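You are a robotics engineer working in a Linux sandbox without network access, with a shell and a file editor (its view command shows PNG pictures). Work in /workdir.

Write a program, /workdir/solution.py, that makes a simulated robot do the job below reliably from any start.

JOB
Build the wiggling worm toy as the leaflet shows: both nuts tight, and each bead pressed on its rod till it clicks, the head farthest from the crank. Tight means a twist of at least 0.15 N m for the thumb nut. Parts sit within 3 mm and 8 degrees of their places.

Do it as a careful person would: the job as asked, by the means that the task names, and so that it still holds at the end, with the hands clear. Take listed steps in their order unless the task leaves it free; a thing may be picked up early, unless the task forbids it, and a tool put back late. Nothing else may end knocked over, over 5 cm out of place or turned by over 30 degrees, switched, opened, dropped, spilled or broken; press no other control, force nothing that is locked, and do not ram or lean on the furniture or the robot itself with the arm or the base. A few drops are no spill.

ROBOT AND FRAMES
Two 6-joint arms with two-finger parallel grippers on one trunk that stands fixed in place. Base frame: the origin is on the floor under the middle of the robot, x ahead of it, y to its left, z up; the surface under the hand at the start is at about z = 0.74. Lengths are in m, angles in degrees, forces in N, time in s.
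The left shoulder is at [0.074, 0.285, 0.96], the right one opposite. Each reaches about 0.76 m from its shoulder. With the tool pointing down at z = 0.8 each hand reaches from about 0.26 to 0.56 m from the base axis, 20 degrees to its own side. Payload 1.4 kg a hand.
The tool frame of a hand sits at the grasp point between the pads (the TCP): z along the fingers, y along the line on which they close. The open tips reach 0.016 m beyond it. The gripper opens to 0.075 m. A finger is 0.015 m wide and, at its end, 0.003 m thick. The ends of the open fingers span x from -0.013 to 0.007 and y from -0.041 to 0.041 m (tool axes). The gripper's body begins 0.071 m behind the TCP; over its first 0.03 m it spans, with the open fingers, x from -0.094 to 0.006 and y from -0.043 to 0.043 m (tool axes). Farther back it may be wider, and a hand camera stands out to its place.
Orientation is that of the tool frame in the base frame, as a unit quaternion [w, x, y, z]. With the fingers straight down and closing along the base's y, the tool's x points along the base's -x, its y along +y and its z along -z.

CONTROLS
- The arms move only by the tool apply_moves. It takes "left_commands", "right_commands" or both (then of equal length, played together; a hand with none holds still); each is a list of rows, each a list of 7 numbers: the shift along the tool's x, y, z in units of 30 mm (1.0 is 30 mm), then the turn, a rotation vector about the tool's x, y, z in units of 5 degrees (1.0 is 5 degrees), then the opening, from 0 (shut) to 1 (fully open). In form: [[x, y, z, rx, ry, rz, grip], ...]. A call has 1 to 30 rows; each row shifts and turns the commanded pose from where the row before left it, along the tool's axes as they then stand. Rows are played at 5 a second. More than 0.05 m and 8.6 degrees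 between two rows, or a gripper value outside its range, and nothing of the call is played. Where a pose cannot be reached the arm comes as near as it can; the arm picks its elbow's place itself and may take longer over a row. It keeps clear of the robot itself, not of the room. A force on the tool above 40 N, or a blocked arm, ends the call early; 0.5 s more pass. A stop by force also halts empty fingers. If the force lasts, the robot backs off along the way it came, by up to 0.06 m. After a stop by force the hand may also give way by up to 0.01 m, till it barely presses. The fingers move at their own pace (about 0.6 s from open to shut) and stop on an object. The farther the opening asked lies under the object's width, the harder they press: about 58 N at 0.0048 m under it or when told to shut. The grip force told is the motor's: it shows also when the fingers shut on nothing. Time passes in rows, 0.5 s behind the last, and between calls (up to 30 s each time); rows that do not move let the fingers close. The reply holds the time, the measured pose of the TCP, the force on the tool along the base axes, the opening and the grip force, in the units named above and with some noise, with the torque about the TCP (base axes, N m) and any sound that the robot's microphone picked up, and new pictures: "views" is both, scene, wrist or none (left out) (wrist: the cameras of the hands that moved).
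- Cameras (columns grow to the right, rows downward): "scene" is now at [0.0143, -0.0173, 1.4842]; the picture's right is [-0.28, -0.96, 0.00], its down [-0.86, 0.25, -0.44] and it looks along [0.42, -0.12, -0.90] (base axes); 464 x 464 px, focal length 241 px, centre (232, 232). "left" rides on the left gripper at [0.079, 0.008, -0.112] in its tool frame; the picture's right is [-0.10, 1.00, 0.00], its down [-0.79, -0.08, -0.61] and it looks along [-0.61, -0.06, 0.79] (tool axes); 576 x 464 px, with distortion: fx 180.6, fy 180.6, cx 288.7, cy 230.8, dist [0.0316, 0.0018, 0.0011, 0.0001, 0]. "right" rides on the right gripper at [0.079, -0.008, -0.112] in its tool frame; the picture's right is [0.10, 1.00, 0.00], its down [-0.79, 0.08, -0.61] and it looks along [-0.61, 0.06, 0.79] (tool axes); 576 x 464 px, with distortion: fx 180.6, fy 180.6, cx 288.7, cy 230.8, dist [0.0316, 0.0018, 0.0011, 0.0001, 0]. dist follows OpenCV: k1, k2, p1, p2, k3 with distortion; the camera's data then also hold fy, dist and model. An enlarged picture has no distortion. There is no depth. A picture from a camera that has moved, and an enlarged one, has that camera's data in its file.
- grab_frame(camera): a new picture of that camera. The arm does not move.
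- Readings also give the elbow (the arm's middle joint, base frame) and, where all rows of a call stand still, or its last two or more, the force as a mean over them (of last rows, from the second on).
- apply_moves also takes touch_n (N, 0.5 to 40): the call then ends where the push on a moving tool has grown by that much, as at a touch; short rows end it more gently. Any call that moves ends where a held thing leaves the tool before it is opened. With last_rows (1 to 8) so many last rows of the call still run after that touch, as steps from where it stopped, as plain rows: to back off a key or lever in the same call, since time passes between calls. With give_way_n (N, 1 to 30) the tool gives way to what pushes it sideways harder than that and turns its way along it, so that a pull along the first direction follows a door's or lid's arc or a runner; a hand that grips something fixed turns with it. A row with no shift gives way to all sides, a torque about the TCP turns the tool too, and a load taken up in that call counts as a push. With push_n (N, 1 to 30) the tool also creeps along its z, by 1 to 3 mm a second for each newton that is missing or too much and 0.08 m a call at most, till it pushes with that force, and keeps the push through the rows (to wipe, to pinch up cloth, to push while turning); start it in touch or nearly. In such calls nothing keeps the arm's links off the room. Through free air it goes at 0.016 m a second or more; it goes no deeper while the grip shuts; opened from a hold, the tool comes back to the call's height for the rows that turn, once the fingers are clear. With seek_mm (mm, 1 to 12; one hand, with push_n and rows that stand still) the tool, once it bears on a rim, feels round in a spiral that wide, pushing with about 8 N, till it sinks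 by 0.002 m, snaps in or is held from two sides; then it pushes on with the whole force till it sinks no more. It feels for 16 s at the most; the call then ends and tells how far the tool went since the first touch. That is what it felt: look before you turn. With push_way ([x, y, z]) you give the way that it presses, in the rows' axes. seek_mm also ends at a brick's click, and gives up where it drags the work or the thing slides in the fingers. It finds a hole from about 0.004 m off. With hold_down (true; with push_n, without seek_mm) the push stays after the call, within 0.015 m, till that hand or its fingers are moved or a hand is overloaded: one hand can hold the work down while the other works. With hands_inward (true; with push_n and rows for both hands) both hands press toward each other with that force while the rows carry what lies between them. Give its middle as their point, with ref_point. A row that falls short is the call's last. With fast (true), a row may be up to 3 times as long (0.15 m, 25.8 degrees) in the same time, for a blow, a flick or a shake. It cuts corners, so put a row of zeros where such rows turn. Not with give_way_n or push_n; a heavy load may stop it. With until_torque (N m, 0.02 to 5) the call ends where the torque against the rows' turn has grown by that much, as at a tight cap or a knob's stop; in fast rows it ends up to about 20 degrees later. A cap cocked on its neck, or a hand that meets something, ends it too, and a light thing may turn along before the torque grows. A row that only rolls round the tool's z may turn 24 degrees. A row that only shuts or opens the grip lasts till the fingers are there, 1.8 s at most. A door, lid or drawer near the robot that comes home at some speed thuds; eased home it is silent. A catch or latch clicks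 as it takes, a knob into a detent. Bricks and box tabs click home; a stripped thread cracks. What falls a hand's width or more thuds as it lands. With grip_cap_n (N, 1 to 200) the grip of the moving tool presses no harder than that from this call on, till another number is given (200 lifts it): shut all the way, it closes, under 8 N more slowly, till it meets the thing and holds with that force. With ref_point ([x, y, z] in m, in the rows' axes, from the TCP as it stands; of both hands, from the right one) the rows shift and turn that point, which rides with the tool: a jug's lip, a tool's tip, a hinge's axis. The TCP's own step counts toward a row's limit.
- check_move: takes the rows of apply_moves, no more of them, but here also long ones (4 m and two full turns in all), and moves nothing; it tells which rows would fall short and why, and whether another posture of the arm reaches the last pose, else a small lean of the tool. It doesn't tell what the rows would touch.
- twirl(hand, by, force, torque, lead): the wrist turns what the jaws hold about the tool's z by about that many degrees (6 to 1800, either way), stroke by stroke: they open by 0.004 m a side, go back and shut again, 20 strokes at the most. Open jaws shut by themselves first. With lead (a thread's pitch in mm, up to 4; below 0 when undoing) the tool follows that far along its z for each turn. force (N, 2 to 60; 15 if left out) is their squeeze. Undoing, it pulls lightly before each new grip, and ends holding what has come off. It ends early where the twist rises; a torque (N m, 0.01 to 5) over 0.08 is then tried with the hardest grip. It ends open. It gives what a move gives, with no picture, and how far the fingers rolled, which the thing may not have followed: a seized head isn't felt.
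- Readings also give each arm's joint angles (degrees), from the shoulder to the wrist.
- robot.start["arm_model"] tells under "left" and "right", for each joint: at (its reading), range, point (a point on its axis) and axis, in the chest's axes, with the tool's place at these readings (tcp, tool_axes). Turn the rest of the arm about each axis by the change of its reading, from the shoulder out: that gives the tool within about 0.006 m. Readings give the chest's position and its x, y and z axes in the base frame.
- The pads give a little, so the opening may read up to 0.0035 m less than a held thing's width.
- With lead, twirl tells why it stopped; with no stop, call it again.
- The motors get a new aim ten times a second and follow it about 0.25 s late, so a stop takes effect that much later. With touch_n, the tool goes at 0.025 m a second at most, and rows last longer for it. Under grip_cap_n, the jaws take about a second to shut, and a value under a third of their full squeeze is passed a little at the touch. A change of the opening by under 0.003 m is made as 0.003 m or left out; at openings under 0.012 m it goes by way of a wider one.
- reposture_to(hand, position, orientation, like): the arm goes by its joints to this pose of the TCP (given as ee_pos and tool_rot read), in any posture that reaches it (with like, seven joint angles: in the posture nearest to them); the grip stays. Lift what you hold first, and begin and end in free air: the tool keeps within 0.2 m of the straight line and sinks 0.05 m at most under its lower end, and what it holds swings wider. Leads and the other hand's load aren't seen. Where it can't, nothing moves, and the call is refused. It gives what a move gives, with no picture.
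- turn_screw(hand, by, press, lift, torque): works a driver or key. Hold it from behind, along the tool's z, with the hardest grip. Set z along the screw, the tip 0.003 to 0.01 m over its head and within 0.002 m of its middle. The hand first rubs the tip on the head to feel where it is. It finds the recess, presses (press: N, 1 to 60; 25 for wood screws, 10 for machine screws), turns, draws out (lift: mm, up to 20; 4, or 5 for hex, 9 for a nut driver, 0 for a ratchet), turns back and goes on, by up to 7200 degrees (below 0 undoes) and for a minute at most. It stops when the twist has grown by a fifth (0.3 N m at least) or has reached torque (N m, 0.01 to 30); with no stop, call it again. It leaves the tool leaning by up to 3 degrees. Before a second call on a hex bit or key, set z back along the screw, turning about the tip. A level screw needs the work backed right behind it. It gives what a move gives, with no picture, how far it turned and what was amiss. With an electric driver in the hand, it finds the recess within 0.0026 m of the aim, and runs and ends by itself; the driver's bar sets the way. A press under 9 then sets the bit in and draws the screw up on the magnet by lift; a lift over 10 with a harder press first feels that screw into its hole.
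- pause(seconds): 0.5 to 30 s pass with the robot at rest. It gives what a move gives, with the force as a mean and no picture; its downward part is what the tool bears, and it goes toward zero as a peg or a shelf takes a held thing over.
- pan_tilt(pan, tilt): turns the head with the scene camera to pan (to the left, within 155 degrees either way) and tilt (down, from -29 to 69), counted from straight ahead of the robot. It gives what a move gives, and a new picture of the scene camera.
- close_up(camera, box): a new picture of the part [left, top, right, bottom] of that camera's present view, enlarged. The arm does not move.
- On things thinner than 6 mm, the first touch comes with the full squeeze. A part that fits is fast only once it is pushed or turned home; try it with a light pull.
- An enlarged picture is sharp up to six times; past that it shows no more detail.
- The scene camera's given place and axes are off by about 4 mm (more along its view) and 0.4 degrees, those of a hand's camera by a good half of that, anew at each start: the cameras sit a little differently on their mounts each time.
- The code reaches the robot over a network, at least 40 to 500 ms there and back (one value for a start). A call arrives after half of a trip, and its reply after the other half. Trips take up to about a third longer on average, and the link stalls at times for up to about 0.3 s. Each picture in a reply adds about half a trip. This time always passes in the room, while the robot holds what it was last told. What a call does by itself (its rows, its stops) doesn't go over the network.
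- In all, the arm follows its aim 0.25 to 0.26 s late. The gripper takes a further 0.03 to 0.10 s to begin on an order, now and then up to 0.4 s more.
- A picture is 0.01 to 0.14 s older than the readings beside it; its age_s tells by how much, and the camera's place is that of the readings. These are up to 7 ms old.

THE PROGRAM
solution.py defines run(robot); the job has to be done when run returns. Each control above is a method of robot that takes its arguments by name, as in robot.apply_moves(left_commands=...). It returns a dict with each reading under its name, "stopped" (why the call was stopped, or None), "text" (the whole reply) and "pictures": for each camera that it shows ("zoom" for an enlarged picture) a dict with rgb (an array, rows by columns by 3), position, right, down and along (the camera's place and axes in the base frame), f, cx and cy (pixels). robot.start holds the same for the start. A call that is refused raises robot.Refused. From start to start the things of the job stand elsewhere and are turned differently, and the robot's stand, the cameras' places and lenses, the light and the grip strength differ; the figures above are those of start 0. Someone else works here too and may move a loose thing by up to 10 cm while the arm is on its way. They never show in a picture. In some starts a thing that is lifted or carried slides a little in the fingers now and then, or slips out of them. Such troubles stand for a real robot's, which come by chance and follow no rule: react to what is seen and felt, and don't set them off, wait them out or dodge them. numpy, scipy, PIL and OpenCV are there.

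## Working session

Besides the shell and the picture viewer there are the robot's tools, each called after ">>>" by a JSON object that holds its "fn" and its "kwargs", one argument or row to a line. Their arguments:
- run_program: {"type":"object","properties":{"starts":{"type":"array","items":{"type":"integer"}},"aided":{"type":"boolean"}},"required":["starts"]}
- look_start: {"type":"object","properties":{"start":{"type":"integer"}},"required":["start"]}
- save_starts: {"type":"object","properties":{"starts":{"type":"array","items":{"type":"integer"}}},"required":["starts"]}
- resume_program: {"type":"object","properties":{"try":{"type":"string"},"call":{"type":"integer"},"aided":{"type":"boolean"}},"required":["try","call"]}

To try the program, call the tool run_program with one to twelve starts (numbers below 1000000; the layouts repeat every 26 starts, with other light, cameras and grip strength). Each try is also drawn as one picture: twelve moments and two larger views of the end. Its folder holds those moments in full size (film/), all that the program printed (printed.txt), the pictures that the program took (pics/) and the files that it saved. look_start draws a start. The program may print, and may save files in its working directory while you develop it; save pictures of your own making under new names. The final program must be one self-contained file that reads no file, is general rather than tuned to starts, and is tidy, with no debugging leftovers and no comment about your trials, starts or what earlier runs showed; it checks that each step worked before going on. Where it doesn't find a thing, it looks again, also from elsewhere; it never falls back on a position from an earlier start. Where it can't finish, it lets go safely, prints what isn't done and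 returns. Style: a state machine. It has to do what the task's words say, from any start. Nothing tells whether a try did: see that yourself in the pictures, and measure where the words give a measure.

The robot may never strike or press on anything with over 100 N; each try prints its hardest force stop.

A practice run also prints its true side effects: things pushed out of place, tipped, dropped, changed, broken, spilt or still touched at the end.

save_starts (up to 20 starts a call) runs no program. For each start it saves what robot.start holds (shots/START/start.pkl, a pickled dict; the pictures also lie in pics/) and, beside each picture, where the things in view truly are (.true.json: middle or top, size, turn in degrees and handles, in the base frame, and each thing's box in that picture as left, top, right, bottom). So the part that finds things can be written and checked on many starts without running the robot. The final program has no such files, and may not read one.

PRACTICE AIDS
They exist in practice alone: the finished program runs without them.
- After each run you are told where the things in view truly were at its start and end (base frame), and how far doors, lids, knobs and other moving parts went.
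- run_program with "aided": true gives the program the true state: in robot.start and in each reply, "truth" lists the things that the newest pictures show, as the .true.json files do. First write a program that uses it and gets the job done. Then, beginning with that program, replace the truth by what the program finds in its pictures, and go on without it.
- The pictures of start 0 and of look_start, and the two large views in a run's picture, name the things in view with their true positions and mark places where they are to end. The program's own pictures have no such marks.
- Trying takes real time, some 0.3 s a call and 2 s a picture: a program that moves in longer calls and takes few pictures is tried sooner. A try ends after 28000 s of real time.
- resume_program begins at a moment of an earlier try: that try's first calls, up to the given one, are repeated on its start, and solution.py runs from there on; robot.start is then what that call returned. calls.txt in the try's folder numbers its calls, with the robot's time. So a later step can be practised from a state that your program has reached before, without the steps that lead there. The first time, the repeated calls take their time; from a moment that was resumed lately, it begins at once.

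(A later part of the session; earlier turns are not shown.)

```bash
cd /workdir; cat src/head.py src/kin.py src/dev.py src/view.py
```

```text
"""Builds the wiggling worm toy in the leaflet's order: grass card, guide bar, two thumb nuts, eight push rods,
grey beads, blue beads and the head.

The parts are found by fitting their outlines to pictures, and the hands are located by the grid of the mat.
The state machine (class Job, at the end) takes each part, fits it, fastens it and checks it before it goes on.
Lengths are in m and angles in degrees unless told otherwise.
"""
import collections
import enum
import itertools

import cv2
import numpy as np
from scipy.spatial.transform import Rotation

# ---------------------------------------------------------------- geometry
EX, EY, EZ = np.eye(3)
DOWN = np.diag([-1.0, 1.0, -1.0])


def vec(*a):
    return np.array(a, float)


def norm(v):
    return float(np.linalg.norm(v))


def unit(v):
    return np.asarray(v, float) / max(norm(v), 1e-12)


def rot(v):
    """Rotation matrix of a rotation vector in radians."""
    return cv2.Rodrigues(np.asarray(v, float).reshape(3, 1))[0]


def turn(axis, degrees):
    return rot(unit(axis) * np.radians(degrees))


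def rotvec(R):
    return Rotation.from_matrix(R).as_rotvec()


def angle(a, b):
    return float(np.degrees(np.arccos(np.clip(unit(a) @ unit(b), -1, 1))))


def swing(a, b):
    """The shortest rotation that takes direction a to direction b."""
    n = np.cross(unit(a), unit(b))
    return turn(n, angle(a, b)) if norm(n) > 1e-9 else np.eye(3)


def wrap(degrees, period=360.0):
    return (degrees + period / 2) % period - period / 2


class Pose:
    """A rigid transform, or an array of them."""

    def __init__(self, R=None, p=(0, 0, 0)):
        self.R = np.eye(3) if R is None else np.array(R, float)
        self.p = np.array(p, float)

    def __matmul__(self, other):
        if isinstance(other, Pose):
            R = self.R @ other.R
            return Pose(1.5 * R - 0.5 * R @ R.swapaxes(-1, -2) @ R, (self.R @ other.p[..., None])[..., 0] + self.p)
        other = np.asarray(other, float)
        return other @ self.R.swapaxes(-1, -2) + (self.p if other.ndim == 1 else self.p[..., None, :])

    def __getitem__(self, index):
        return Pose(self.R[index], self.p[index])

    def inv(self):
        back = self.R.swapaxes(-1, -2)
        return Pose(back, -(back @ self.p[..., None])[..., 0])

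    def shifted(self, d):
        return Pose(self.R, self.p + d)

    def turned(self, R, about=None):
        about = self.p if about is None else about
        return Pose(R @ self.R, about + R @ (self.p - about))

    def towards(self, other, s):
        return Pose(rot(s * rotvec(other.R @ self.R.T)) @ self.R, self.p + s * (other.p - self.p))

    def gap(self, other):
        """Distance (m) and angle (degrees) to another pose."""
        return norm(other.p - self.p), np.degrees(norm(rotvec(other.R @ self.R.T)))


def stacked(poses):
    poses = list(poses)
    return Pose(np.reshape([pose.R for pose in poses], (-1, 3, 3)), np.reshape([pose.p for pose in poses], (-1, 3)))


def heading(pose):
    """By how many degrees a pose is turned about the vertical."""
    return float(np.degrees(np.arctan2(pose.R[1, 0], pose.R[0, 0])))


def tool_axes(yaw, pitch):
    """Fingers down, pitched about the closing line, then turned about the vertical."""
    return turn(EZ, yaw) @ turn(EY, -pitch) @ DOWN


# ---------------------------------------------------------------- kinematics
class Chain:
    """One arm's joints; angles are in degrees, without the robot's idle third reading."""
    UPPER, FORE, DROP, OUT = 0.264, vec(0.245, 0, 0.060), 0.074, 0.020
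    TOOL = vec(0.044, 0, 0.1663)
    LOW = vec(-148, -20, 24, -88, 2, -118)
    HIGH = vec(173, 118, 175, 88, 178, 118)
    ZERO = vec(0, 0, 90, 90, 90, 0)

    def __init__(self, side):
        self.sign = -1.0 if side == "left" else 1.0
        self.base = vec(0.06, -0.3 * self.sign, 0.96)
        self.axes = [self.sign * EZ, EY, EY, EY, -self.sign * EX, -self.sign * EZ]
        self.links = [self.OUT * EX, self.UPPER * EZ, self.FORE, -self.DROP * EZ, 0 * EZ, DOWN @ self.TOOL]

    def joints(self, q):
        """Points and axes of the joints, and the tool's pose."""
        R, p, points, axes = np.eye(3), self.base, [], []
        for axis, link, a in zip(self.axes, self.links, np.radians(q - self.ZERO)):
            points.append(p)
            axes.append(R @ axis)
            R = R @ rot(axis * a)
            p = p + R @ link
        return np.array(points), np.array(axes), Pose(R @ DOWN, p)

    def pose(self, q):
        return self.joints(q)[2]

    def jacobian(self, q):
        points, axes, tool = self.joints(q)
        return np.vstack([np.cross(axes, tool.p - points).T, axes.T])

    def solve(self, T):
        """Joint angles for a pose, and by how much (m) the arm is short of full stretch."""
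        x, y, z = (T.p - T.R @ self.TOOL - self.base).T
        a1 = np.arctan2(y, x)
        hand = (T.R @ DOWN).T
        ahead, left = (np.cos(a) * hand[:, 0] + np.sin(a) * hand[:, 1] for a in (a1, a1 + np.pi / 2))
        pitch = np.arctan2(ahead[2], hand[2, 2])
        a5, a6 = -np.arcsin(np.clip(left[2], -1, 1)), np.arctan2(left[0], left[1])
        r, z = np.hypot(x, y) - self.OUT + self.DROP * np.sin(pitch), z + self.DROP * np.cos(pitch)
        d, fore = np.hypot(r, z), norm(self.FORE)
        bend = np.arccos(np.clip((d * d - self.UPPER ** 2 - fore ** 2) / (2 * self.UPPER * fore), -1, 1))
        a2 = np.arctan2(r, z) - np.arctan2(fore * np.sin(bend), self.UPPER + fore * np.cos(bend))
        a3 = bend - np.arctan2(self.FORE[0], self.FORE[2])
        s = self.sign
        return np.degrees([s * a1, a2, a3, pitch - a2 - a3, -s * a5, -s * a6]).T + self.ZERO, self.UPPER + fore - d

    def forearm(self, q):
        """Balls (x, y, z, radius) that fill the lower half of the forearm."""
        a1, a2, a3 = np.radians(q - self.ZERO).T[:3]
        slant, balls = a2 + a3 + np.arctan2(self.FORE[0], self.FORE[2]), []
        for length in norm(self.FORE) * vec(1, 0.8, 0.6):
            r = self.OUT + self.UPPER * np.sin(a2) + length * np.sin(slant)
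            z = self.UPPER * np.cos(a2) + length * np.cos(slant)
            balls.append(np.stack([r * np.cos(a1), self.sign * r * np.sin(a1), z, 0 * z + 0.042], -1))
        return np.stack(balls, -2) + np.r_[self.base, 0]


import os, pickle, sys, time
np.set_printoptions(precision=2, suppress=True, linewidth=200, legacy="1.25")
_LOG = {"f": None, "n": 0, "calls": 0, "t": 0.0, "truth": None}


def log(*a):
    a = [round(float(x), 3) if isinstance(x, (float, np.floating)) else x for x in a]
    print(f"[{_LOG['calls']} {_LOG['t']:.0f}]", *a, file=_LOG["f"] or sys.stdout, flush=True)


class Spy:
    def __init__(self, robot):
        self._r = robot
        _LOG["f"] = open("log.txt", "w")
        _LOG["truth"] = robot.start.get("truth")
        os.makedirs("dbg", exist_ok=True)

    def __getattr__(self, name):
        f = getattr(self._r, name)
        if name in ("start", "Refused"):
            return f

        def call(**kw):
            r = f(**kw)
            _LOG["calls"] += 1
            _LOG["t"] = r.get("t", _LOG["t"])
            if r.get("truth"):
                _LOG["truth"] = r["truth"]
            known = ("t:", "stops so far", "left_", "right_", "chest", "head pan", "left joints", "right joints")
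            extra = [l for l in r["text"].splitlines() if not l.startswith(known)]
            if extra and name not in ("close_up", "pan_tilt", "grab_frame"):
                log("   TEXT", " | ".join(extra)[:400])
            return r
        return call


def dbg(tag, views, fit=None, pts=None, **extra):
    """Saves views (with poses) for offline work."""
    views = views if isinstance(views, (list, tuple)) else [views]
    if _LOG["f"] is None:
        return
    out = []
    for v in views:
        marks = None
        if fit is not None and getattr(fit, "count", 0):
            k = 0
            for w, rows, found in fit.marks:
                if w is v:
                    marks = (found, fit.good[k:k + len(rows)])
                k += len(rows)
        out.append(dict(jpg=cv2.imencode(".jpg", v.rgb[..., ::-1], [cv2.IMWRITE_JPEG_QUALITY, 96, cv2.IMWRITE_JPEG_SAMPLING_FACTOR, cv2.IMWRITE_JPEG_SAMPLING_FACTOR_444])[1], f=v.f, c=v.c, R=v.pose.R, p=v.pose.p,
                        blocked=np.packbits(v.blocked > 0.5), marks=marks, pts=pts))
    extra = {k: (v.R, v.p) if isinstance(v, Pose) else v for k, v in extra.items()}
    pickle.dump((out, extra), open(f"dbg/{_LOG['calls']:04d}_{tag}.pkl", "wb"))


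def truth_near(p):
    T = _LOG["truth"]
    if not T:
        return None
    t = min(T, key=lambda t: norm(np.array(t["centre"]) - p))
    return t["name"], (np.array(t["centre"]) - p) * 1e3, {k: v for k, v in t.items() if k in ("yaw", "tilt", "turn")}


RESUME, ONLY, STOP_AT = None, None, None


def _module():
    import types
    m = types.ModuleType(__name__)
    m.__dict__.update(globals())
    sys.modules[__name__] = m


def dev_hook(job, state):
    if state is State.CHOOSE:
        _module()

        class P(pickle.Pickler):
            def persistent_id(self, o):
                return "robot" if isinstance(o, Spy) else "refused" if o is job.troubles[2] else "big" if isinstance(o, np.ndarray) and o.size > 1e5 else None
        os.makedirs("ck", exist_ok=True)
        P(open(f"ck/{_LOG['calls']}.pkl", "wb")).dump(job)
        if job.todo and job.todo[0] == STOP_AT:
            state = State.GIVE_UP
    if os.path.exists("/workdir/STOP") or os.path.exists("STOP"):
        raise SystemExit
    log(state.name, job.todo[:1] if state is State.CHOOSE else "")
    return state


def dev_run(robot):
    robot = Spy(robot)
    if RESUME:
        _module()

        class U(pickle.Unpickler):
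            def persistent_load(self, i):
                return robot if i == "robot" else robot.Refused if i == "refused" else None
        _LOG["calls"] = RESUME[1]
        job = U(open(f"/workdir/runs/{RESUME[0]}/ck/{RESUME[1]}.pkl", "rb")).load()
    else:
        job = Job(robot)
    if ONLY:
        job.todo = [s for s in job.todo if ONLY(*s)]
    job.run(State.CHOOSE if RESUME else State.SURVEY)
    log("END", job.todo, "cpu", time.process_time())
    return True


# ---------------------------------------------------------------- pictures
MAT_Z, TABLE_Z, GRID = 0.749, 0.740, 0.05
WARM_WHITE = vec(1.07, 1, 0.93)  # the tint that grey things are given, whatever a camera's colour cast


class View:
    """An enlarged (pinhole) picture and its camera's pose: x right, y down, z along the view."""

    def __init__(self, picture, gain=1.0):
        self.rgb = np.clip(np.asarray(picture["rgb"]) * gain + 0.5, 0, 255).astype(np.uint8)
        self.h, self.w = self.rgb.shape[:2]
        self.f = float(picture["f"])
        self.c = vec(picture["cx"], picture["cy"]) - 0.5
        u, _, vt = np.linalg.svd(np.array([picture[k] for k in ("right", "down", "along")]).T)
        self.told = Pose(u @ vt, picture["position"])
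        self.pose = self.told
        self.img = cv2.GaussianBlur(self.rgb.astype(np.float32), (0, 0), 0.7)
        self.hue, self.sat, self.val = cv2.split(cv2.cvtColor(self.img / 255, cv2.COLOR_RGB2HSV))
        self.blocked = np.zeros((self.h, self.w), np.float32)

    def project(self, X):
        c = (np.asarray(X, float) - self.pose.p) @ self.pose.R
        return self.f * c[..., :2] / np.maximum(c[..., 2:], 1e-4) + self.c

    def rays(self, uv):
        xy = (np.asarray(uv, float) - self.c) / self.f
        d = np.concatenate([xy, np.ones_like(xy[..., :1])], -1) @ self.pose.R.T
        return d / np.linalg.norm(d, axis=-1, keepdims=True)

    def on_level(self, uv, z):
        d = self.rays(uv)
        return self.pose.p + d * (z - self.pose.p[2]) / np.minimum(d[..., 2:], -1e-3)

    def scale(self, X):
        """Pixels per metre at a point."""
        return self.f / np.maximum((np.asarray(X) - self.pose.p) @ self.pose.R[:, 2], 1e-3)

    def inside(self, uv, margin=2.0):
        uv = np.asarray(uv)
        return np.all((uv >= margin) & (uv <= vec(self.w, self.h) - 1 - margin), -1)

    def sample(self, uv, image=None):
        image = self.img if image is None else image
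        uv = np.clip(uv, 0, vec(self.w, self.h) - 1.001)
        i = uv.astype(int)
        x, y, fx, fy = i[..., 0], i[..., 1], (uv - i)[..., 0], (uv - i)[..., 1]
        if image.ndim == 3:
            fx, fy = fx[..., None], fy[..., None]
        return ((image[y, x] * (1 - fx) + image[y, x + 1] * fx) * (1 - fy)
                + (image[y + 1, x] * (1 - fx) + image[y + 1, x + 1] * fx) * fy)

    def plan(self, centre, half, step, image=None):
        """The picture laid out on a level plane: rows run along -x, columns along -y."""
        a, b = (np.arange(h, -h, -step) for h in half)
        X = np.stack(np.broadcast_arrays(a[:, None], b[None, :], 0.0), -1) + centre
        uv = self.project(X)
        return self.sample(uv, image), self.inside(uv), X

    def block(self, points):
        """Marks what a convex piece of the robot with these corners hides."""
        hull = cv2.convexHull(np.clip(self.project(points), -2e4, 2e4).round().astype(np.int32))
        cv2.fillConvexPoly(self.blocked, hull, 1.0)
        cv2.polylines(self.blocked, [hull], True, 1.0, 7)

    def mat_mask(self):
        return (self.hue > 118) & (self.hue < 185) & (self.sat > 0.16) & (self.sat < 0.62) & (self.val > 0.1)


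class Camera:
    def __init__(self, robot, name):
        picture = robot.start["pictures"][name]
        self.robot, self.name, self.first = robot, name, View(picture)
        grey = self.first.img[(self.first.val > 0.15) & (self.first.val < 0.92) & ~self.first.mat_mask()] + 0.1
        self.gain = WARM_WHITE / np.median(grey / grey[:, 1:2], 0)

    def view(self, way, focal):
        """An enlarged picture with about this focal length, round a direction in the camera's axes."""
        size = vec(self.first.w, self.first.h)
        half = size / 2 * np.clip(self.first.f / focal, 1 / 6, 0.98)
        middle = self.first.c + self.first.f * way[:2] / max(way[2], 0.2 * norm(way))
        middle = np.clip(middle, half + 1, size - half - 1)
        box = [round(float(x), 2) for x in (*(middle - half), *(middle + half))]
        return View(self.robot.close_up(camera=self.name, box=box)["pictures"]["zoom"], self.gain)


def shrink(mask, n):
    return cv2.erode(mask.astype(np.uint8), cv2.getStructuringElement(cv2.MORPH_ELLIPSE, (2 * n + 1,) * 2)) > 0


def grow(mask, n):
    return ~shrink(~mask, n)


def grid_points(view):
    """Points on the mat's printed lines: places, normals (pixels) and how much ink they hold."""
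    ok = shrink(grow(shrink(view.mat_mask(), 1), 3), 7)
    grey = np.log(view.img[..., 0] + view.img[..., 1] + view.img[..., 2] + 10)
    g = cv2.GaussianBlur(grey, (0, 0), 1.1)
    gx, gy = (cv2.Sobel(g, -1, *k, scale=0.125) for k in ((1, 0), (0, 1)))
    xx, yy, xy = (cv2.Sobel(g, -1, *k, scale=0.25) for k in ((2, 0), (0, 2), (1, 1)))
    curve = np.hypot((xx - yy) / 2, xy) - (xx + yy) / 2
    a, b = (cv2.GaussianBlur(t, (0, 0), 2.5) for t in (2 * gx * gy, gx * gx - gy * gy))
    power = cv2.GaussianBlur(gx * gx + gy * gy, (0, 0), 2.5)
    theta = np.arctan2(a, b) / 2
    nx, ny = np.cos(theta), np.sin(theta)
    t = (gx * nx + gy * ny) / np.maximum(curve, 1e-6)
    ok &= (np.abs(t) < 0.6) & (curve > 0.012) & (np.hypot(a, b) > 0.6 * power)
    ok[:4], ok[-4:], ok[:, :4], ok[:, -4:] = False, False, False, False
    v, u = np.nonzero(ok)
    n = np.stack([nx[v, u], ny[v, u]], 1).astype(float)
    uv = np.stack([u, v], 1) + t[v, u, None] * n
    ink = view.sample(uv, g) - np.maximum(view.sample(uv + 3.5 * n, g), view.sample(uv - 3.5 * n, g))
    keep = np.nonzero(ink > max(0.045, 0.45 * np.percentile(ink, 90)))[0] if len(ink) else []
    keep = keep[::1 + len(keep) // 2500]
    return uv[keep], n[keep], ink[keep]


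def tukey(r, limit):
    return np.clip(1 - (r / limit) ** 2, 0, None) ** 2


def fit_grid(views, mat, guess, spread=0.02, twist=8.0):
    """Pose of a camera from the mat's grid in its views, near a guess that is good to spread (m) and
    twist (degrees). Gives the pose and its information matrix (shift, turn), or None."""
    rays, planes, focal = [], [], []
    for view in views:
        uv, n, _ = grid_points(view)
        d = np.c_[(uv - view.c) / view.f, np.ones(len(uv))]
        rays.append(d)
        planes.append(np.c_[n, -np.sum(n * d[:, :2], 1)])
        focal.append(np.full(len(uv), view.f))
    rays, planes, focal = np.vstack(rays), np.vstack(planes), np.concatenate(focal)
    start = mat.inv() @ guess
    R, p = start.R, start.p.copy()
    low = (rays @ R[2]) / np.linalg.norm(rays, axis=1) < -0.35
    rays, planes, focal = rays[low], planes[low], focal[low]
    if len(rays) < 80:
        return None
    planes = planes / np.linalg.norm(planes, axis=1, keepdims=True)
    index = np.arange(len(rays))
    for limit in (0.25, 0.18, 0.12, 0.08, 0.06, 0.05):
        n = planes @ R.T
        along = np.argmin(np.abs(n[:, :2]), 1)
        r, J = n[index, along], np.cross(n, np.eye(3)[along])
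        if twist < 1.5:
            break
        w = tukey(r, limit) / 0.1 ** 2
        hold = np.radians(twist) ** -2
        R = rot(-np.linalg.solve(J.T @ (J * w[:, None]) + hold * np.eye(3),
                                 J.T @ (w * r) + hold * rotvec(R @ start.R.T))) @ R
    keep = np.abs(r) < 0.08
    rays, across, focal = rays[keep], 1 - along[keep], focal[keep]
    if min(np.sum(across == 0), np.sum(across == 1)) < 25:
        return None
    index = np.arange(len(rays))
    d = rays @ R.T
    slope = -d[index, across] / d[:, 2]
    bins, found = 50, []
    offsets = wrap(-(np.arange(bins) + 0.5) * GRID / bins, GRID)
    kernel = np.fft.rfft(np.exp(-0.5 * (wrap(np.arange(bins), bins) / 1.2) ** 2))
    for dz in np.arange(-spread * 1.5, spread * 1.5 + 1e-9, min(p[2] / 150, spread / 2)):
        shift, score = vec(0, 0, dz), 0.0
        for k in (0, 1):
            phase = (p[k] + (p[2] + dz) * slope[across == k]) % GRID
            votes = np.fft.irfft(np.fft.rfft(np.histogram(phase, bins, (0, GRID))[0]) * kernel, bins)
            votes *= np.exp(-0.1 * (offsets / spread) ** 2)
            shift[k], score = offsets[np.argmax(votes)], score + votes.max()
        found.append((score * np.exp(-0.03 * (dz / spread) ** 2), shift))
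    p = p + max(found, key=lambda f: f[0])[1]
    hold = np.diag([spread ** -2] * 3 + [np.radians(twist) ** -2] * 3)
    line = np.eye(3)[1 - across]
    for limit in (10, 7, 5, 3.5, 2.5, 1.5, 1.2, 1.0):
        d = rays @ R.T
        to = np.tile(-p, (len(d), 1))
        to[index, across] += GRID * np.round((p[across] - p[2] * d[index, across] / d[:, 2]) / GRID)
        n = np.cross(to, line)
        gain = focal / np.linalg.norm((n @ R)[:, :2], axis=1)
        r = gain * np.sum(n * d, 1)
        J = gain[:, None] * np.c_[-np.cross(line, d), np.cross(d, n)]
        w = tukey(r, limit)
        info = J.T @ (J * w[:, None])
        step = -np.linalg.solve(info + hold, J.T @ (w * r) + hold @ np.r_[p - start.p, rotvec(R @ start.R.T)])
        p, R = p + step[:3], rot(step[3:]) @ R
    good = np.abs(r) < 0.8
    fit_grid.last = (len(r), good.mean(), np.std(r[good]), np.sum(good & (across == 0)), np.sum(good & (across == 1)))  # DEV
    if good.mean() < 0.5 or min(np.sum(good & (across == 0)), np.sum(good & (across == 1))) < 25:
        return None
    return mat @ Pose(R, p), info
```

```bash
cd /workdir; cat src/fit.py src/kit.py src/bead.py
```

```text
# ---------------------------------------------------------------- fitting shapes to pictures
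# An outline is an array of rows: a point on a visible edge, then the edge's direction there.
def edge(a, b, step=0.003):
    n = int(np.clip(round(norm(np.subtract(b, a)) / step), 3, 40)) if step < 1 else int(step)
    s = (np.arange(n) + 0.8) / (n + 0.6)
    return np.c_[np.outer(1 - s, a) + np.outer(s, b), np.tile(unit(np.subtract(b, a)), (n, 1))]


def ring(centre, axis, radius, n=24):
    u = unit(np.cross(axis, EX if abs(unit(axis)[0]) < 0.9 else EY))
    v = np.cross(unit(axis), u)
    a = np.arange(n)[:, None] * 2 * np.pi / n
    return np.c_[centre + radius * (np.cos(a) * u + np.sin(a) * v), np.cos(a) * v - np.sin(a) * u]


def ball_outline(centre, radius, eye, n=72):
    k = (radius / norm(centre - eye)) ** 2
    return ring(centre + k * (eye - centre), eye - centre, radius * np.sqrt(1 - k), n)


def flanks(a, b, radius, eye, n=20):
    """The two sides of a cylinder from a to b."""
    side = radius * unit(np.cross(b - a, a - eye))
    return np.vstack([edge(a + side, b + side, n), edge(b - side, a - side, n)])


def box_edges(lo, hi, counts=(8, 8, 4)):
    rows = []
    for k in range(3):
        for i in (lo, hi):
            for j in (lo, hi):
                a = np.roll([lo[k], i[(k + 1) % 3], j[(k + 2) % 3]], k)
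                rows.append(edge(a, a + (hi[k] - lo[k]) * np.eye(3)[k], counts[k]))
    return np.vstack(rows)


def behind(points, eye, boxes, pad=-0.0003):
    """Which points the boxes (low corner, high corner) hide from the eye."""
    d = eye - points
    d = np.where(np.abs(d) < 1e-9, 1e-9, d)
    hidden = np.zeros(len(points), bool)
    for lo, hi in boxes:
        a, b = (np.subtract(lo, pad) - points) / d, (np.add(hi, pad) - points) / d
        hidden |= np.maximum(np.minimum(a, b).max(1), 0) < np.minimum(np.maximum(a, b).min(1), 1)
    return hidden


def behind_ball(points, eye, middle, radius):
    d = eye - points
    share = np.clip(np.sum((middle - points) * d, 1) / np.sum(d * d, 1), 0, 1)
    return np.linalg.norm(points + share[:, None] * d - middle, axis=1) < radius


def placed(pose, outline):
    return np.c_[pose @ outline[:, :3], outline[:, 3:] @ pose.R.T]


def find_edges(view, outline, reach, colour=None):
    """For each row of an outline the nearest clear edge within reach (m): place, normal and whether
    there is one. With a colour's mask, only edges count that have that colour on at least one side."""
    X = outline[:, :3]
    uv = view.project(X)
    t = view.project(X + 1e-4 * outline[:, 3:]) - uv
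    n = np.c_[t[:, 1], -t[:, 0]] / np.maximum(np.linalg.norm(t, axis=1, keepdims=True), 1e-9)
    span = np.clip(reach * view.scale(X), 2.0, 70.0)
    s = np.arange(-np.ceil(span.max()) - 4, np.ceil(span.max()) + 4.1, 0.5)
    at = uv[:, None] + s[:, None] * n[:, None]
    tone = np.sqrt(view.sample(at) + 4)
    slope = tone[:, 2:] - tone[:, :-2]
    rise = np.linalg.norm(slope[:, 7:-7], axis=2)
    sharp = np.minimum(rise, np.linalg.norm(slope[:, 7:-7] - (slope[:, :-14] + slope[:, 14:]) / 2, axis=2))
    mid = s[8:-8]
    peak = (rise >= np.roll(rise, 1, 1)) & (rise >= np.roll(rise, -1, 1)) & view.inside(at[:, 8:-8], 3)
    peak &= np.abs(mid) < span[:, None] - 0.4
    if colour is not None:
        own = view.sample(at, colour) > 0.5
        peak &= own[:, 13:-3] | own[:, 3:-13]
    score = np.minimum(sharp, 0.8 + 0.2 * sharp) * peak * (1 - 0.5 * (mid / span[:, None]) ** 2)
    i, k = np.arange(len(X)), np.clip(np.argmax(score, 1), 1, len(mid) - 2)
    a, b, c = rise[i, k - 1], rise[i, k], rise[i, k + 1]
    offset = mid[k] + 0.25 * np.clip((a - c) / np.minimum(a - 2 * b + c, -1e-6), -1, 1)
    return uv + offset[:, None] * n, n, (score[i, k] > 0) & (sharp[i, k] > 0.2)


class Fit:
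    """Fits the numbers x of a shape to edges in views. shape(x, view) gives its outline and which rows
    face the camera, sight(x, view, points) which of them nothing hides. x stays within about sigma of
    its first value. The search narrows over reaches (m)."""

    def __init__(self, views, shape, x, sigma, reaches, colour=None, sight=None):
        first, sigma = np.array(x, float), np.asarray(sigma, float)
        self.x = first.copy()
        masks = [colour(v).astype(np.float32) if colour else None for v in views]
        for reach in reaches:
            J, r, limit, self.marks, expected = [], [], [], [], 0
            for view, mask in zip(views, masks):
                outline, seen = shape(self.x, view)
                seen = seen & view.inside(view.project(outline[:, :3]), 4)
                if sight:
                    seen &= sight(self.x, view, outline[:, :3])
                if not seen.any():
                    continue
                expected += seen.sum()
                found, n, ok = find_edges(view, outline[seen], reach, mask)
                rows, found, n = np.nonzero(seen)[0][ok], found[ok], n[ok]
                uv = view.project(outline[rows, :3])
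                moved = [view.project(shape(self.x + d, view)[0][rows, :3]) for d in 1e-6 * np.eye(len(first))]
                J.append(np.stack([np.sum((m - uv) * n, 1) for m in moved], 1) / 1e-6)
                r.append(np.sum((uv - found) * n, 1))
                limit.append(np.clip(reach * view.scale(outline[rows, :3]), 1.6, 70.0))
                self.marks.append((view, rows, found))
            self.share, self.count, self.error = 0.0, 0, sigma
            if not sum(map(len, r)):
                return
            J, r, limit, step = np.vstack(J), np.concatenate(r), np.concatenate(limit), np.zeros(len(first))
            for k in (1.5, 1.0, 0.8, 0.6, 0.5, 0.5):
                w = tukey(r + J @ step, k * limit) / (0.5 * limit) ** 2
                info = J.T @ (J * w[:, None]) + np.diag(sigma ** -2)
                step = -np.linalg.solve(info, J.T @ (w * r) + (self.x - first) / sigma ** 2)
            self.x = self.x + step
            self.good = np.abs(r + J @ step) < 0.5 * limit
            self.count = int(self.good.sum())
            self.share = self.count / expected
            self.error = np.sqrt(np.diag(np.linalg.inv(info)))


# ---------------------------------------------------------------- the kit
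# The toy's axes: origin on the mat under the camshaft's middle, x from the card's slots to the back,
# y away from the crank, z up.
def mm(*a):
    return np.array(a, float) / 1000


def mirrored(lo, hi):
    return [(lo, hi), (vec(lo[0], -hi[1], lo[2]), vec(hi[0], -lo[1], hi[2]))]


BASE = (mm(-45, -162, 0), mm(40, 162, 14))
POSTS = mirrored(mm(-24, 134, 14), mm(24, 158, 73.8))
SLOTS = mirrored(mm(-39, 110, 14), mm(-25, 133, 35.7))
ROD_Y = list(mm(*range(105, -106, -30)))
SHAFT_Z, CAM_R, CAM_HALF, CAM_THROW = 0.044, 0.016, 0.007, 0.006
CAMSHAFT = [(mm(-20, -112, 32), mm(20, 112, 54)), (mm(-12, -112, 24), mm(12, 112, 64))]
CRANK = (mm(-24, -192, 20), mm(24, -158, 72))
RACK = (mm(-107, 203, 0), mm(77, 283, 22))
RACK_HOLES = [mm(x, y, 0) for x in (-90, -40, 10, 60) for y in (219, 267)]
HOLDER = (mm(91, -70, 0), mm(109, 70, 14))
MAT = (mm(-195.4, -332.4, -30), mm(290, 307.6, 0))
TABLE = (mm(-225, -620, -60), mm(450, 600, -9))
LEAFLET = (Pose(turn(EY, 30), mm(129, -12.4, 0)), mm(0, -211, -30), mm(50, 211, 310))
TRUNK = [(mm(-150, -440, 813), mm(167, 440, 852))] + mirrored(mm(0, 245, 850), mm(115, 355, 1000))  # base frame
STUDS = mirrored(mm(-3, 143, 74), mm(3, 149, 107))
STUD_Y, STUD_TOP = (0.146, -0.146), 0.107
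BAR_HALF = mm(16, 160, 9)
BAR_TOP = 0.092
CARD_START, CARD_HOME = mm(100, 0, 3), mm(-32, 0, 14)
CARD_HEIGHT, TOOTH = 0.043, 0.0252
NUT_R, NUT_HALF, LEAD = 0.013, 0.0065, 0.001
ROD_R, ROD_HALF = 0.004, 0.0425
BEAD_R, BEAD_FLAT, BEAD_SEAT = 0.014, 0.0125, 0.004
BEAD_RESTS = (0, 80, 116)  # tilts at which a bead lies still
BEADS = ("grey", "blue", "head")
ROUND_KINDS = ("nut",) + BEADS
STEPS = ([("card", 0), ("bar", 0), ("nut", 0), ("nut", 1)] + [("rod", i) for i in range(7, -1, -1)]
         + [("grey", i) for i in (1, 3, 5, 7)] + [("blue", i) for i in (2, 4, 6)] + [("head", 0)])
THICKNESS = {"card": 0.003, "bar": 0.018, "nut": 0.025, "rod": 2 * ROD_R, **{kind: 2 * BEAD_R for kind in BEADS}}
FRAME_BOXES = [BASE] + POSTS + SLOTS
TOY_BOXES = FRAME_BOXES + CAMSHAFT + [CRANK]


def cam_middles(phase):
    a = np.radians(phase + 60 * np.arange(8))
    return np.c_[CAM_THROW * np.sin(a), ROD_Y, SHAFT_Z + CAM_THROW * np.cos(a)]


def hue_test(low, high, sat, val=0.1):
    return lambda v: ((v.hue - low) % 360 < high - low) & (v.sat > sat) & (v.val > val)


COLOURS = {
    "cam": hue_test(12, 32, 0.68, 0.35),
    "nut": hue_test(-20, 11, 0.38),
    "bar": hue_test(5, 36, 0.3, 0.08),
    "rod": hue_test(18, 52, 0.2, 0.2),
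    "card": hue_test(90, 138, 0.38),
    "blue": hue_test(190, 235, 0.42),
    "head": hue_test(36, 64, 0.6, 0.2),
    "grey": lambda v: (v.sat < 0.34) & (v.val > 0.12) & ~v.mat_mask(),
}


class Prism:
    """Outline of an anticlockwise polygon drawn out along z, with round holes (x, y, radius)."""

    def __init__(self, corners, half, step, holes=(), frame=Pose()):
        self.frame, self.half = frame, half
        self.corners = np.c_[np.array(corners), np.zeros(len(corners))]
        self.normals = np.cross(np.roll(self.corners, -1, 0) - self.corners, EZ)
        rows, tags = [], []
        for i, (a, b) in enumerate(zip(self.corners, np.roll(self.corners, -1, 0))):
            for face in (-1, 0, 1):
                up = half * EZ
                rows.append(edge(a + face * up, b + face * up, step) if face else edge(a - up, a + up, step))
                tags += [(i, face)] * len(rows[-1])
        for x, y, r in holes:
            for face in (-1, 1):
                rows.append(ring(vec(x, y, face * half), EZ, r, 16))
                tags += [(-1, face)] * 16
        self.rows = placed(frame, np.vstack(rows))
        self.side, self.face = np.array(tags).T

    def __call__(self, eye):
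        eye = self.frame.inv() @ eye
        shown = np.sum((eye - self.corners) * self.normals, 1) > 0
        rim = (self.face * eye[2] > self.half) | (shown[self.side] & (self.side >= 0))
        return self.rows, np.where(self.face == 0, shown[self.side] != shown[self.side - 1], rim)


def rod_outline(eye):
    ends = [ring(s * (ROD_HALF - 0.00065) * EZ, EZ, ROD_R - 0.0001, 16) for s in (-1, 1)]
    rows = np.vstack([flanks(-0.041 * EZ, 0.041 * EZ, ROD_R, eye, 30)] + ends)
    outer = (rows[:, :2] @ eye[:2]) * (eye[2] - rows[:, 2]) * rows[:, 2] < 0
    return rows, outer | (np.arange(len(rows)) < 60)


def bead_outline(eye):
    rows = ball_outline(np.zeros(3), BEAD_R, eye)
    return rows, np.ones(len(rows), bool)


def frame_outline(eye):
    rows = [box_edges(*box, (10, 50 if box is BASE else 6, 5)) for box in FRAME_BOXES]
    rows += [flanks(vec(0, y, 0.076), vec(0, y, STUD_TOP), 0.003, eye, 8) for y in STUD_Y]
    return np.vstack(rows), np.ones(sum(map(len, rows)), bool)


OUTLINES = {
    "card": Prism([(-0.126, 0.004), (-0.122, 0), (0.122, 0), (0.126, 0.004)]
                  + [(0.126 - k * TOOTH / 2, 0.028 if k % 2 else CARD_HEIGHT) for k in range(21)],
                  0.0015, 0.005, frame=Pose(np.c_[EY, EZ, EX])),
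    "bar": Prism([BAR_HALF[:2] * s for s in ((1, 1), (-1, 1), (-1, -1), (1, -1))], BAR_HALF[2], 0.004,
                 [(0, y, 0.00405) for y in ROD_Y] + [(0, y, 0.0032) for y in STUD_Y]),
    "nut": Prism(ring(np.zeros(3), EZ, NUT_R, 12)[:, :2], NUT_HALF, 0.003, [(0, 0, 0.0032)]),
    "rod": rod_outline, "grey": bead_outline, "blue": bead_outline, "head": bead_outline, "frame": frame_outline,
}

# By what share along its axes a part may look larger or smaller than it is.
SWELL = {"nut": vec(0.007, 0.007, 0.014), "rod": vec(0.03, 0.03, 0), **{kind: vec(0.012, 0.012, 0.012) for kind in BEADS}}
SCREENS = {"bar": (-BAR_HALF, BAR_HALF), "card": (mm(-1.5, -126, 0), mm(1.5, 126, 40))}
# Each part as a rounded box: middle, half sizes, radius.
BULK = {
    "card": (mm(0, 0, 21.5), mm(0, 124.5, 20), 0.0015), "bar": (mm(0, 0, 0), BAR_HALF - 0.003, 0.003),
    "nut": (mm(0, 0, 0), mm(6, 6, 0), 0.0065), "rod": (mm(0, 0, 0), mm(0, 0, 38.5), ROD_R),
    **{kind: (mm(0, 0, 0), mm(0, 0, 0), BEAD_R) for kind in BEADS},
}


class Part:
    """A part, where it was last seen, and the place on the toy that it has been fitted to."""

    def __init__(self, kind, pose, place=None):
        self.kind, self.pose, self.place = kind, pose, place
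        self.maybe_tipped, self.hole_seen, self.bad_grips = kind in BEADS, False, []

    def balls(self):
        """Balls (x, y, z, radius) that stand for the part, in its own axes."""
        middle, half, radius = BULK[self.kind]
        steps = [np.linspace(-h, h, 2 + int(h / 0.006)) if h else [0.0] for h in half]
        points = np.stack(np.meshgrid(*steps), -1).reshape(-1, 3) + middle
        return np.c_[points, np.full(len(points), radius)]


def moved_balls(pose, balls):
    middles = pose @ balls[:, :3]
    return np.concatenate([middles, np.broadcast_to(balls[:, 3:], middles[..., :1].shape)], -1)


class Room:
    """What a hand must keep clear of, by a margin: boxes (pose, low corner, high corner) and parts."""

    def __init__(self, boxes=(), parts=(), margin=0.0):
        self.margin = margin
        boxes = [(Pose(), *box) for box in TRUNK] + list(boxes)
        self.solids = [(pose.R, pose @ ((lo + hi) / 2), (hi - lo) / 2, 0.0) for pose, lo, hi in boxes]
        self.solids += [(part.pose.R, part.pose @ BULK[part.kind][0], *BULK[part.kind][1:]) for part in parts]

    def clearance(self, balls, enough=0.02):
        """For each set of balls its least gap to the room."""
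        def gaps(points, R, middle, half, radius):
            d = np.abs(R.T @ points.reshape(-1, 3).T - (middle @ R)[:, None]) - half[:, None]
            outside = np.sqrt(np.sum(np.maximum(d, 0) ** 2, 0))
            return (outside + np.minimum(d.max(0), 0) - radius).reshape(points.shape[:-1])

        points, radii = balls[..., :3], balls[..., 3] + self.margin
        least = np.full(len(balls), enough)
        low, high = points.min(0, initial=9), points.max(0, initial=-9)
        middles, spreads = (low + high) / 2, np.linalg.norm(high - low, axis=1) / 2 + radii.max(0, initial=0)
        for solid in self.solids:
            near = gaps(middles, *solid) < spreads + enough
            if near.any():
                least = np.minimum(least, (gaps(points[:, near], *solid) - radii[:, near]).min(1))
        return least


# ---------------------------------------------------------------- which way a bead lies
# A bead's hole opens along its -z, and the head looks along its -x. Rings on a bead: how far out, and radius.
BORE, MOUTH, PUPIL, WHITE = mm(11.15, 4.25), mm(12.4, 5.48), mm(15.05, 1.62), mm(14.43, 3.88)
EYES = np.array([turn(EZ, side) @ turn(EY, 18.2) @ -EX for side in (20.9, -20.9)])


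def spread_ways(n):
    """Directions spread evenly all round."""
    z, a = np.linspace(-1, 1, n + 2)[1:-1], np.arange(n) * np.pi * (3 - np.sqrt(5))
    return np.c_[np.sqrt(1 - z * z) * np.cos(a), np.sqrt(1 - z * z) * np.sin(a), z]


def shown(view, middle, ways, least):
    """Which directions from a bead's middle face the camera by a least cosine, with no finger in between."""
    free = view.sample(view.project(middle + BEAD_R * ways), view.blocked) < 0.5
    return free & (ways @ unit(view.pose.p - middle) > least)


def on_rings(view, image, middle, ways, out, radius):
    """Samples of an image on a ring round each of many directions from a bead's middle."""
    u = np.cross(ways, EZ)
    u /= np.linalg.norm(u, axis=1, keepdims=True)
    a = np.arange(12)[:, None] * np.pi / 6
    spokes = u[:, None] * np.cos(a) + np.cross(ways, u)[:, None] * np.sin(a)
    return view.sample(view.project(middle + out * ways[:, None] + radius * spokes), image)


def fit_marks(view, guess, ways, rings):
    """A bead's pose from rings round some of its own directions, or None where the view doesn't bear them out."""
    rows = np.vstack([ring(out * way, way, radius, 20) for way in ways for out, radius in rings])

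    def shape(x, _):
        return placed(guess.turned(rot(x)), rows), np.repeat(shown(view, guess.p, ways @ guess.R.T, 0.28), 40)

    fit = Fit([view], shape, 0 * EZ, [0.08] * 3, mm(1.2, 0.8, 0.5, 0.4))
    log("   marks", np.degrees(fit.x), fit.share, fit.count)  # DEV
    return guess.turned(rot(fit.x)) if fit.share > 0.55 else None


def pose_by_hole(view, middle):
    """A bead's pose, if a view shows its hole."""
    ways, tone = spread_ways(3000), np.log(view.img.sum(2) + 20)
    ways = ways[shown(view, middle, ways, 0.3)]
    around, within = (on_rings(view, tone, middle, ways, *size) for size in (mm(12, 7.2), mm(11.5, 3)))
    darker = np.sort(around - within, 1)[:, 2]
    log("   hole", darker.max(initial=0))  # DEV
    if darker.max(initial=0) < 0.15:
        return None
    return fit_marks(view, Pose(swing(-EZ, ways[np.argmax(darker)]), middle), -EZ[None], (BORE, MOUTH))


def pose_by_eyes(view, middle):
    """The pose of the head as it stands upright, if a view shows an eye."""
    spins = np.array([turn(EZ, yaw) @ turn(EY, nod) for yaw in range(0, 360, 2) for nod in (-6, -3, 0, 3, 6)])
    votes = np.zeros(len(spins))
    for ways in (spins @ eye for eye in EYES):
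        pupil = on_rings(view, view.val, middle, ways, PUPIL[0], 0.0006).mean(1)
        white, tint = (on_rings(view, image, middle, ways, WHITE[0], 0.0028) for image in (view.val, view.sat))
        likeness = np.mean(tint < 0.5, 1) * np.clip(1.2 - pupil / (np.median(white, 1) + 0.01), 0, 1)
        votes += shown(view, middle, ways, 0.35) * (likeness - 0.3)
    log("   eyes", votes.max())  # DEV
    if votes.max() < 0.35:
        return None
    return fit_marks(view, Pose(spins[np.argmax(votes)], middle), EYES, (PUPIL, WHITE))
```

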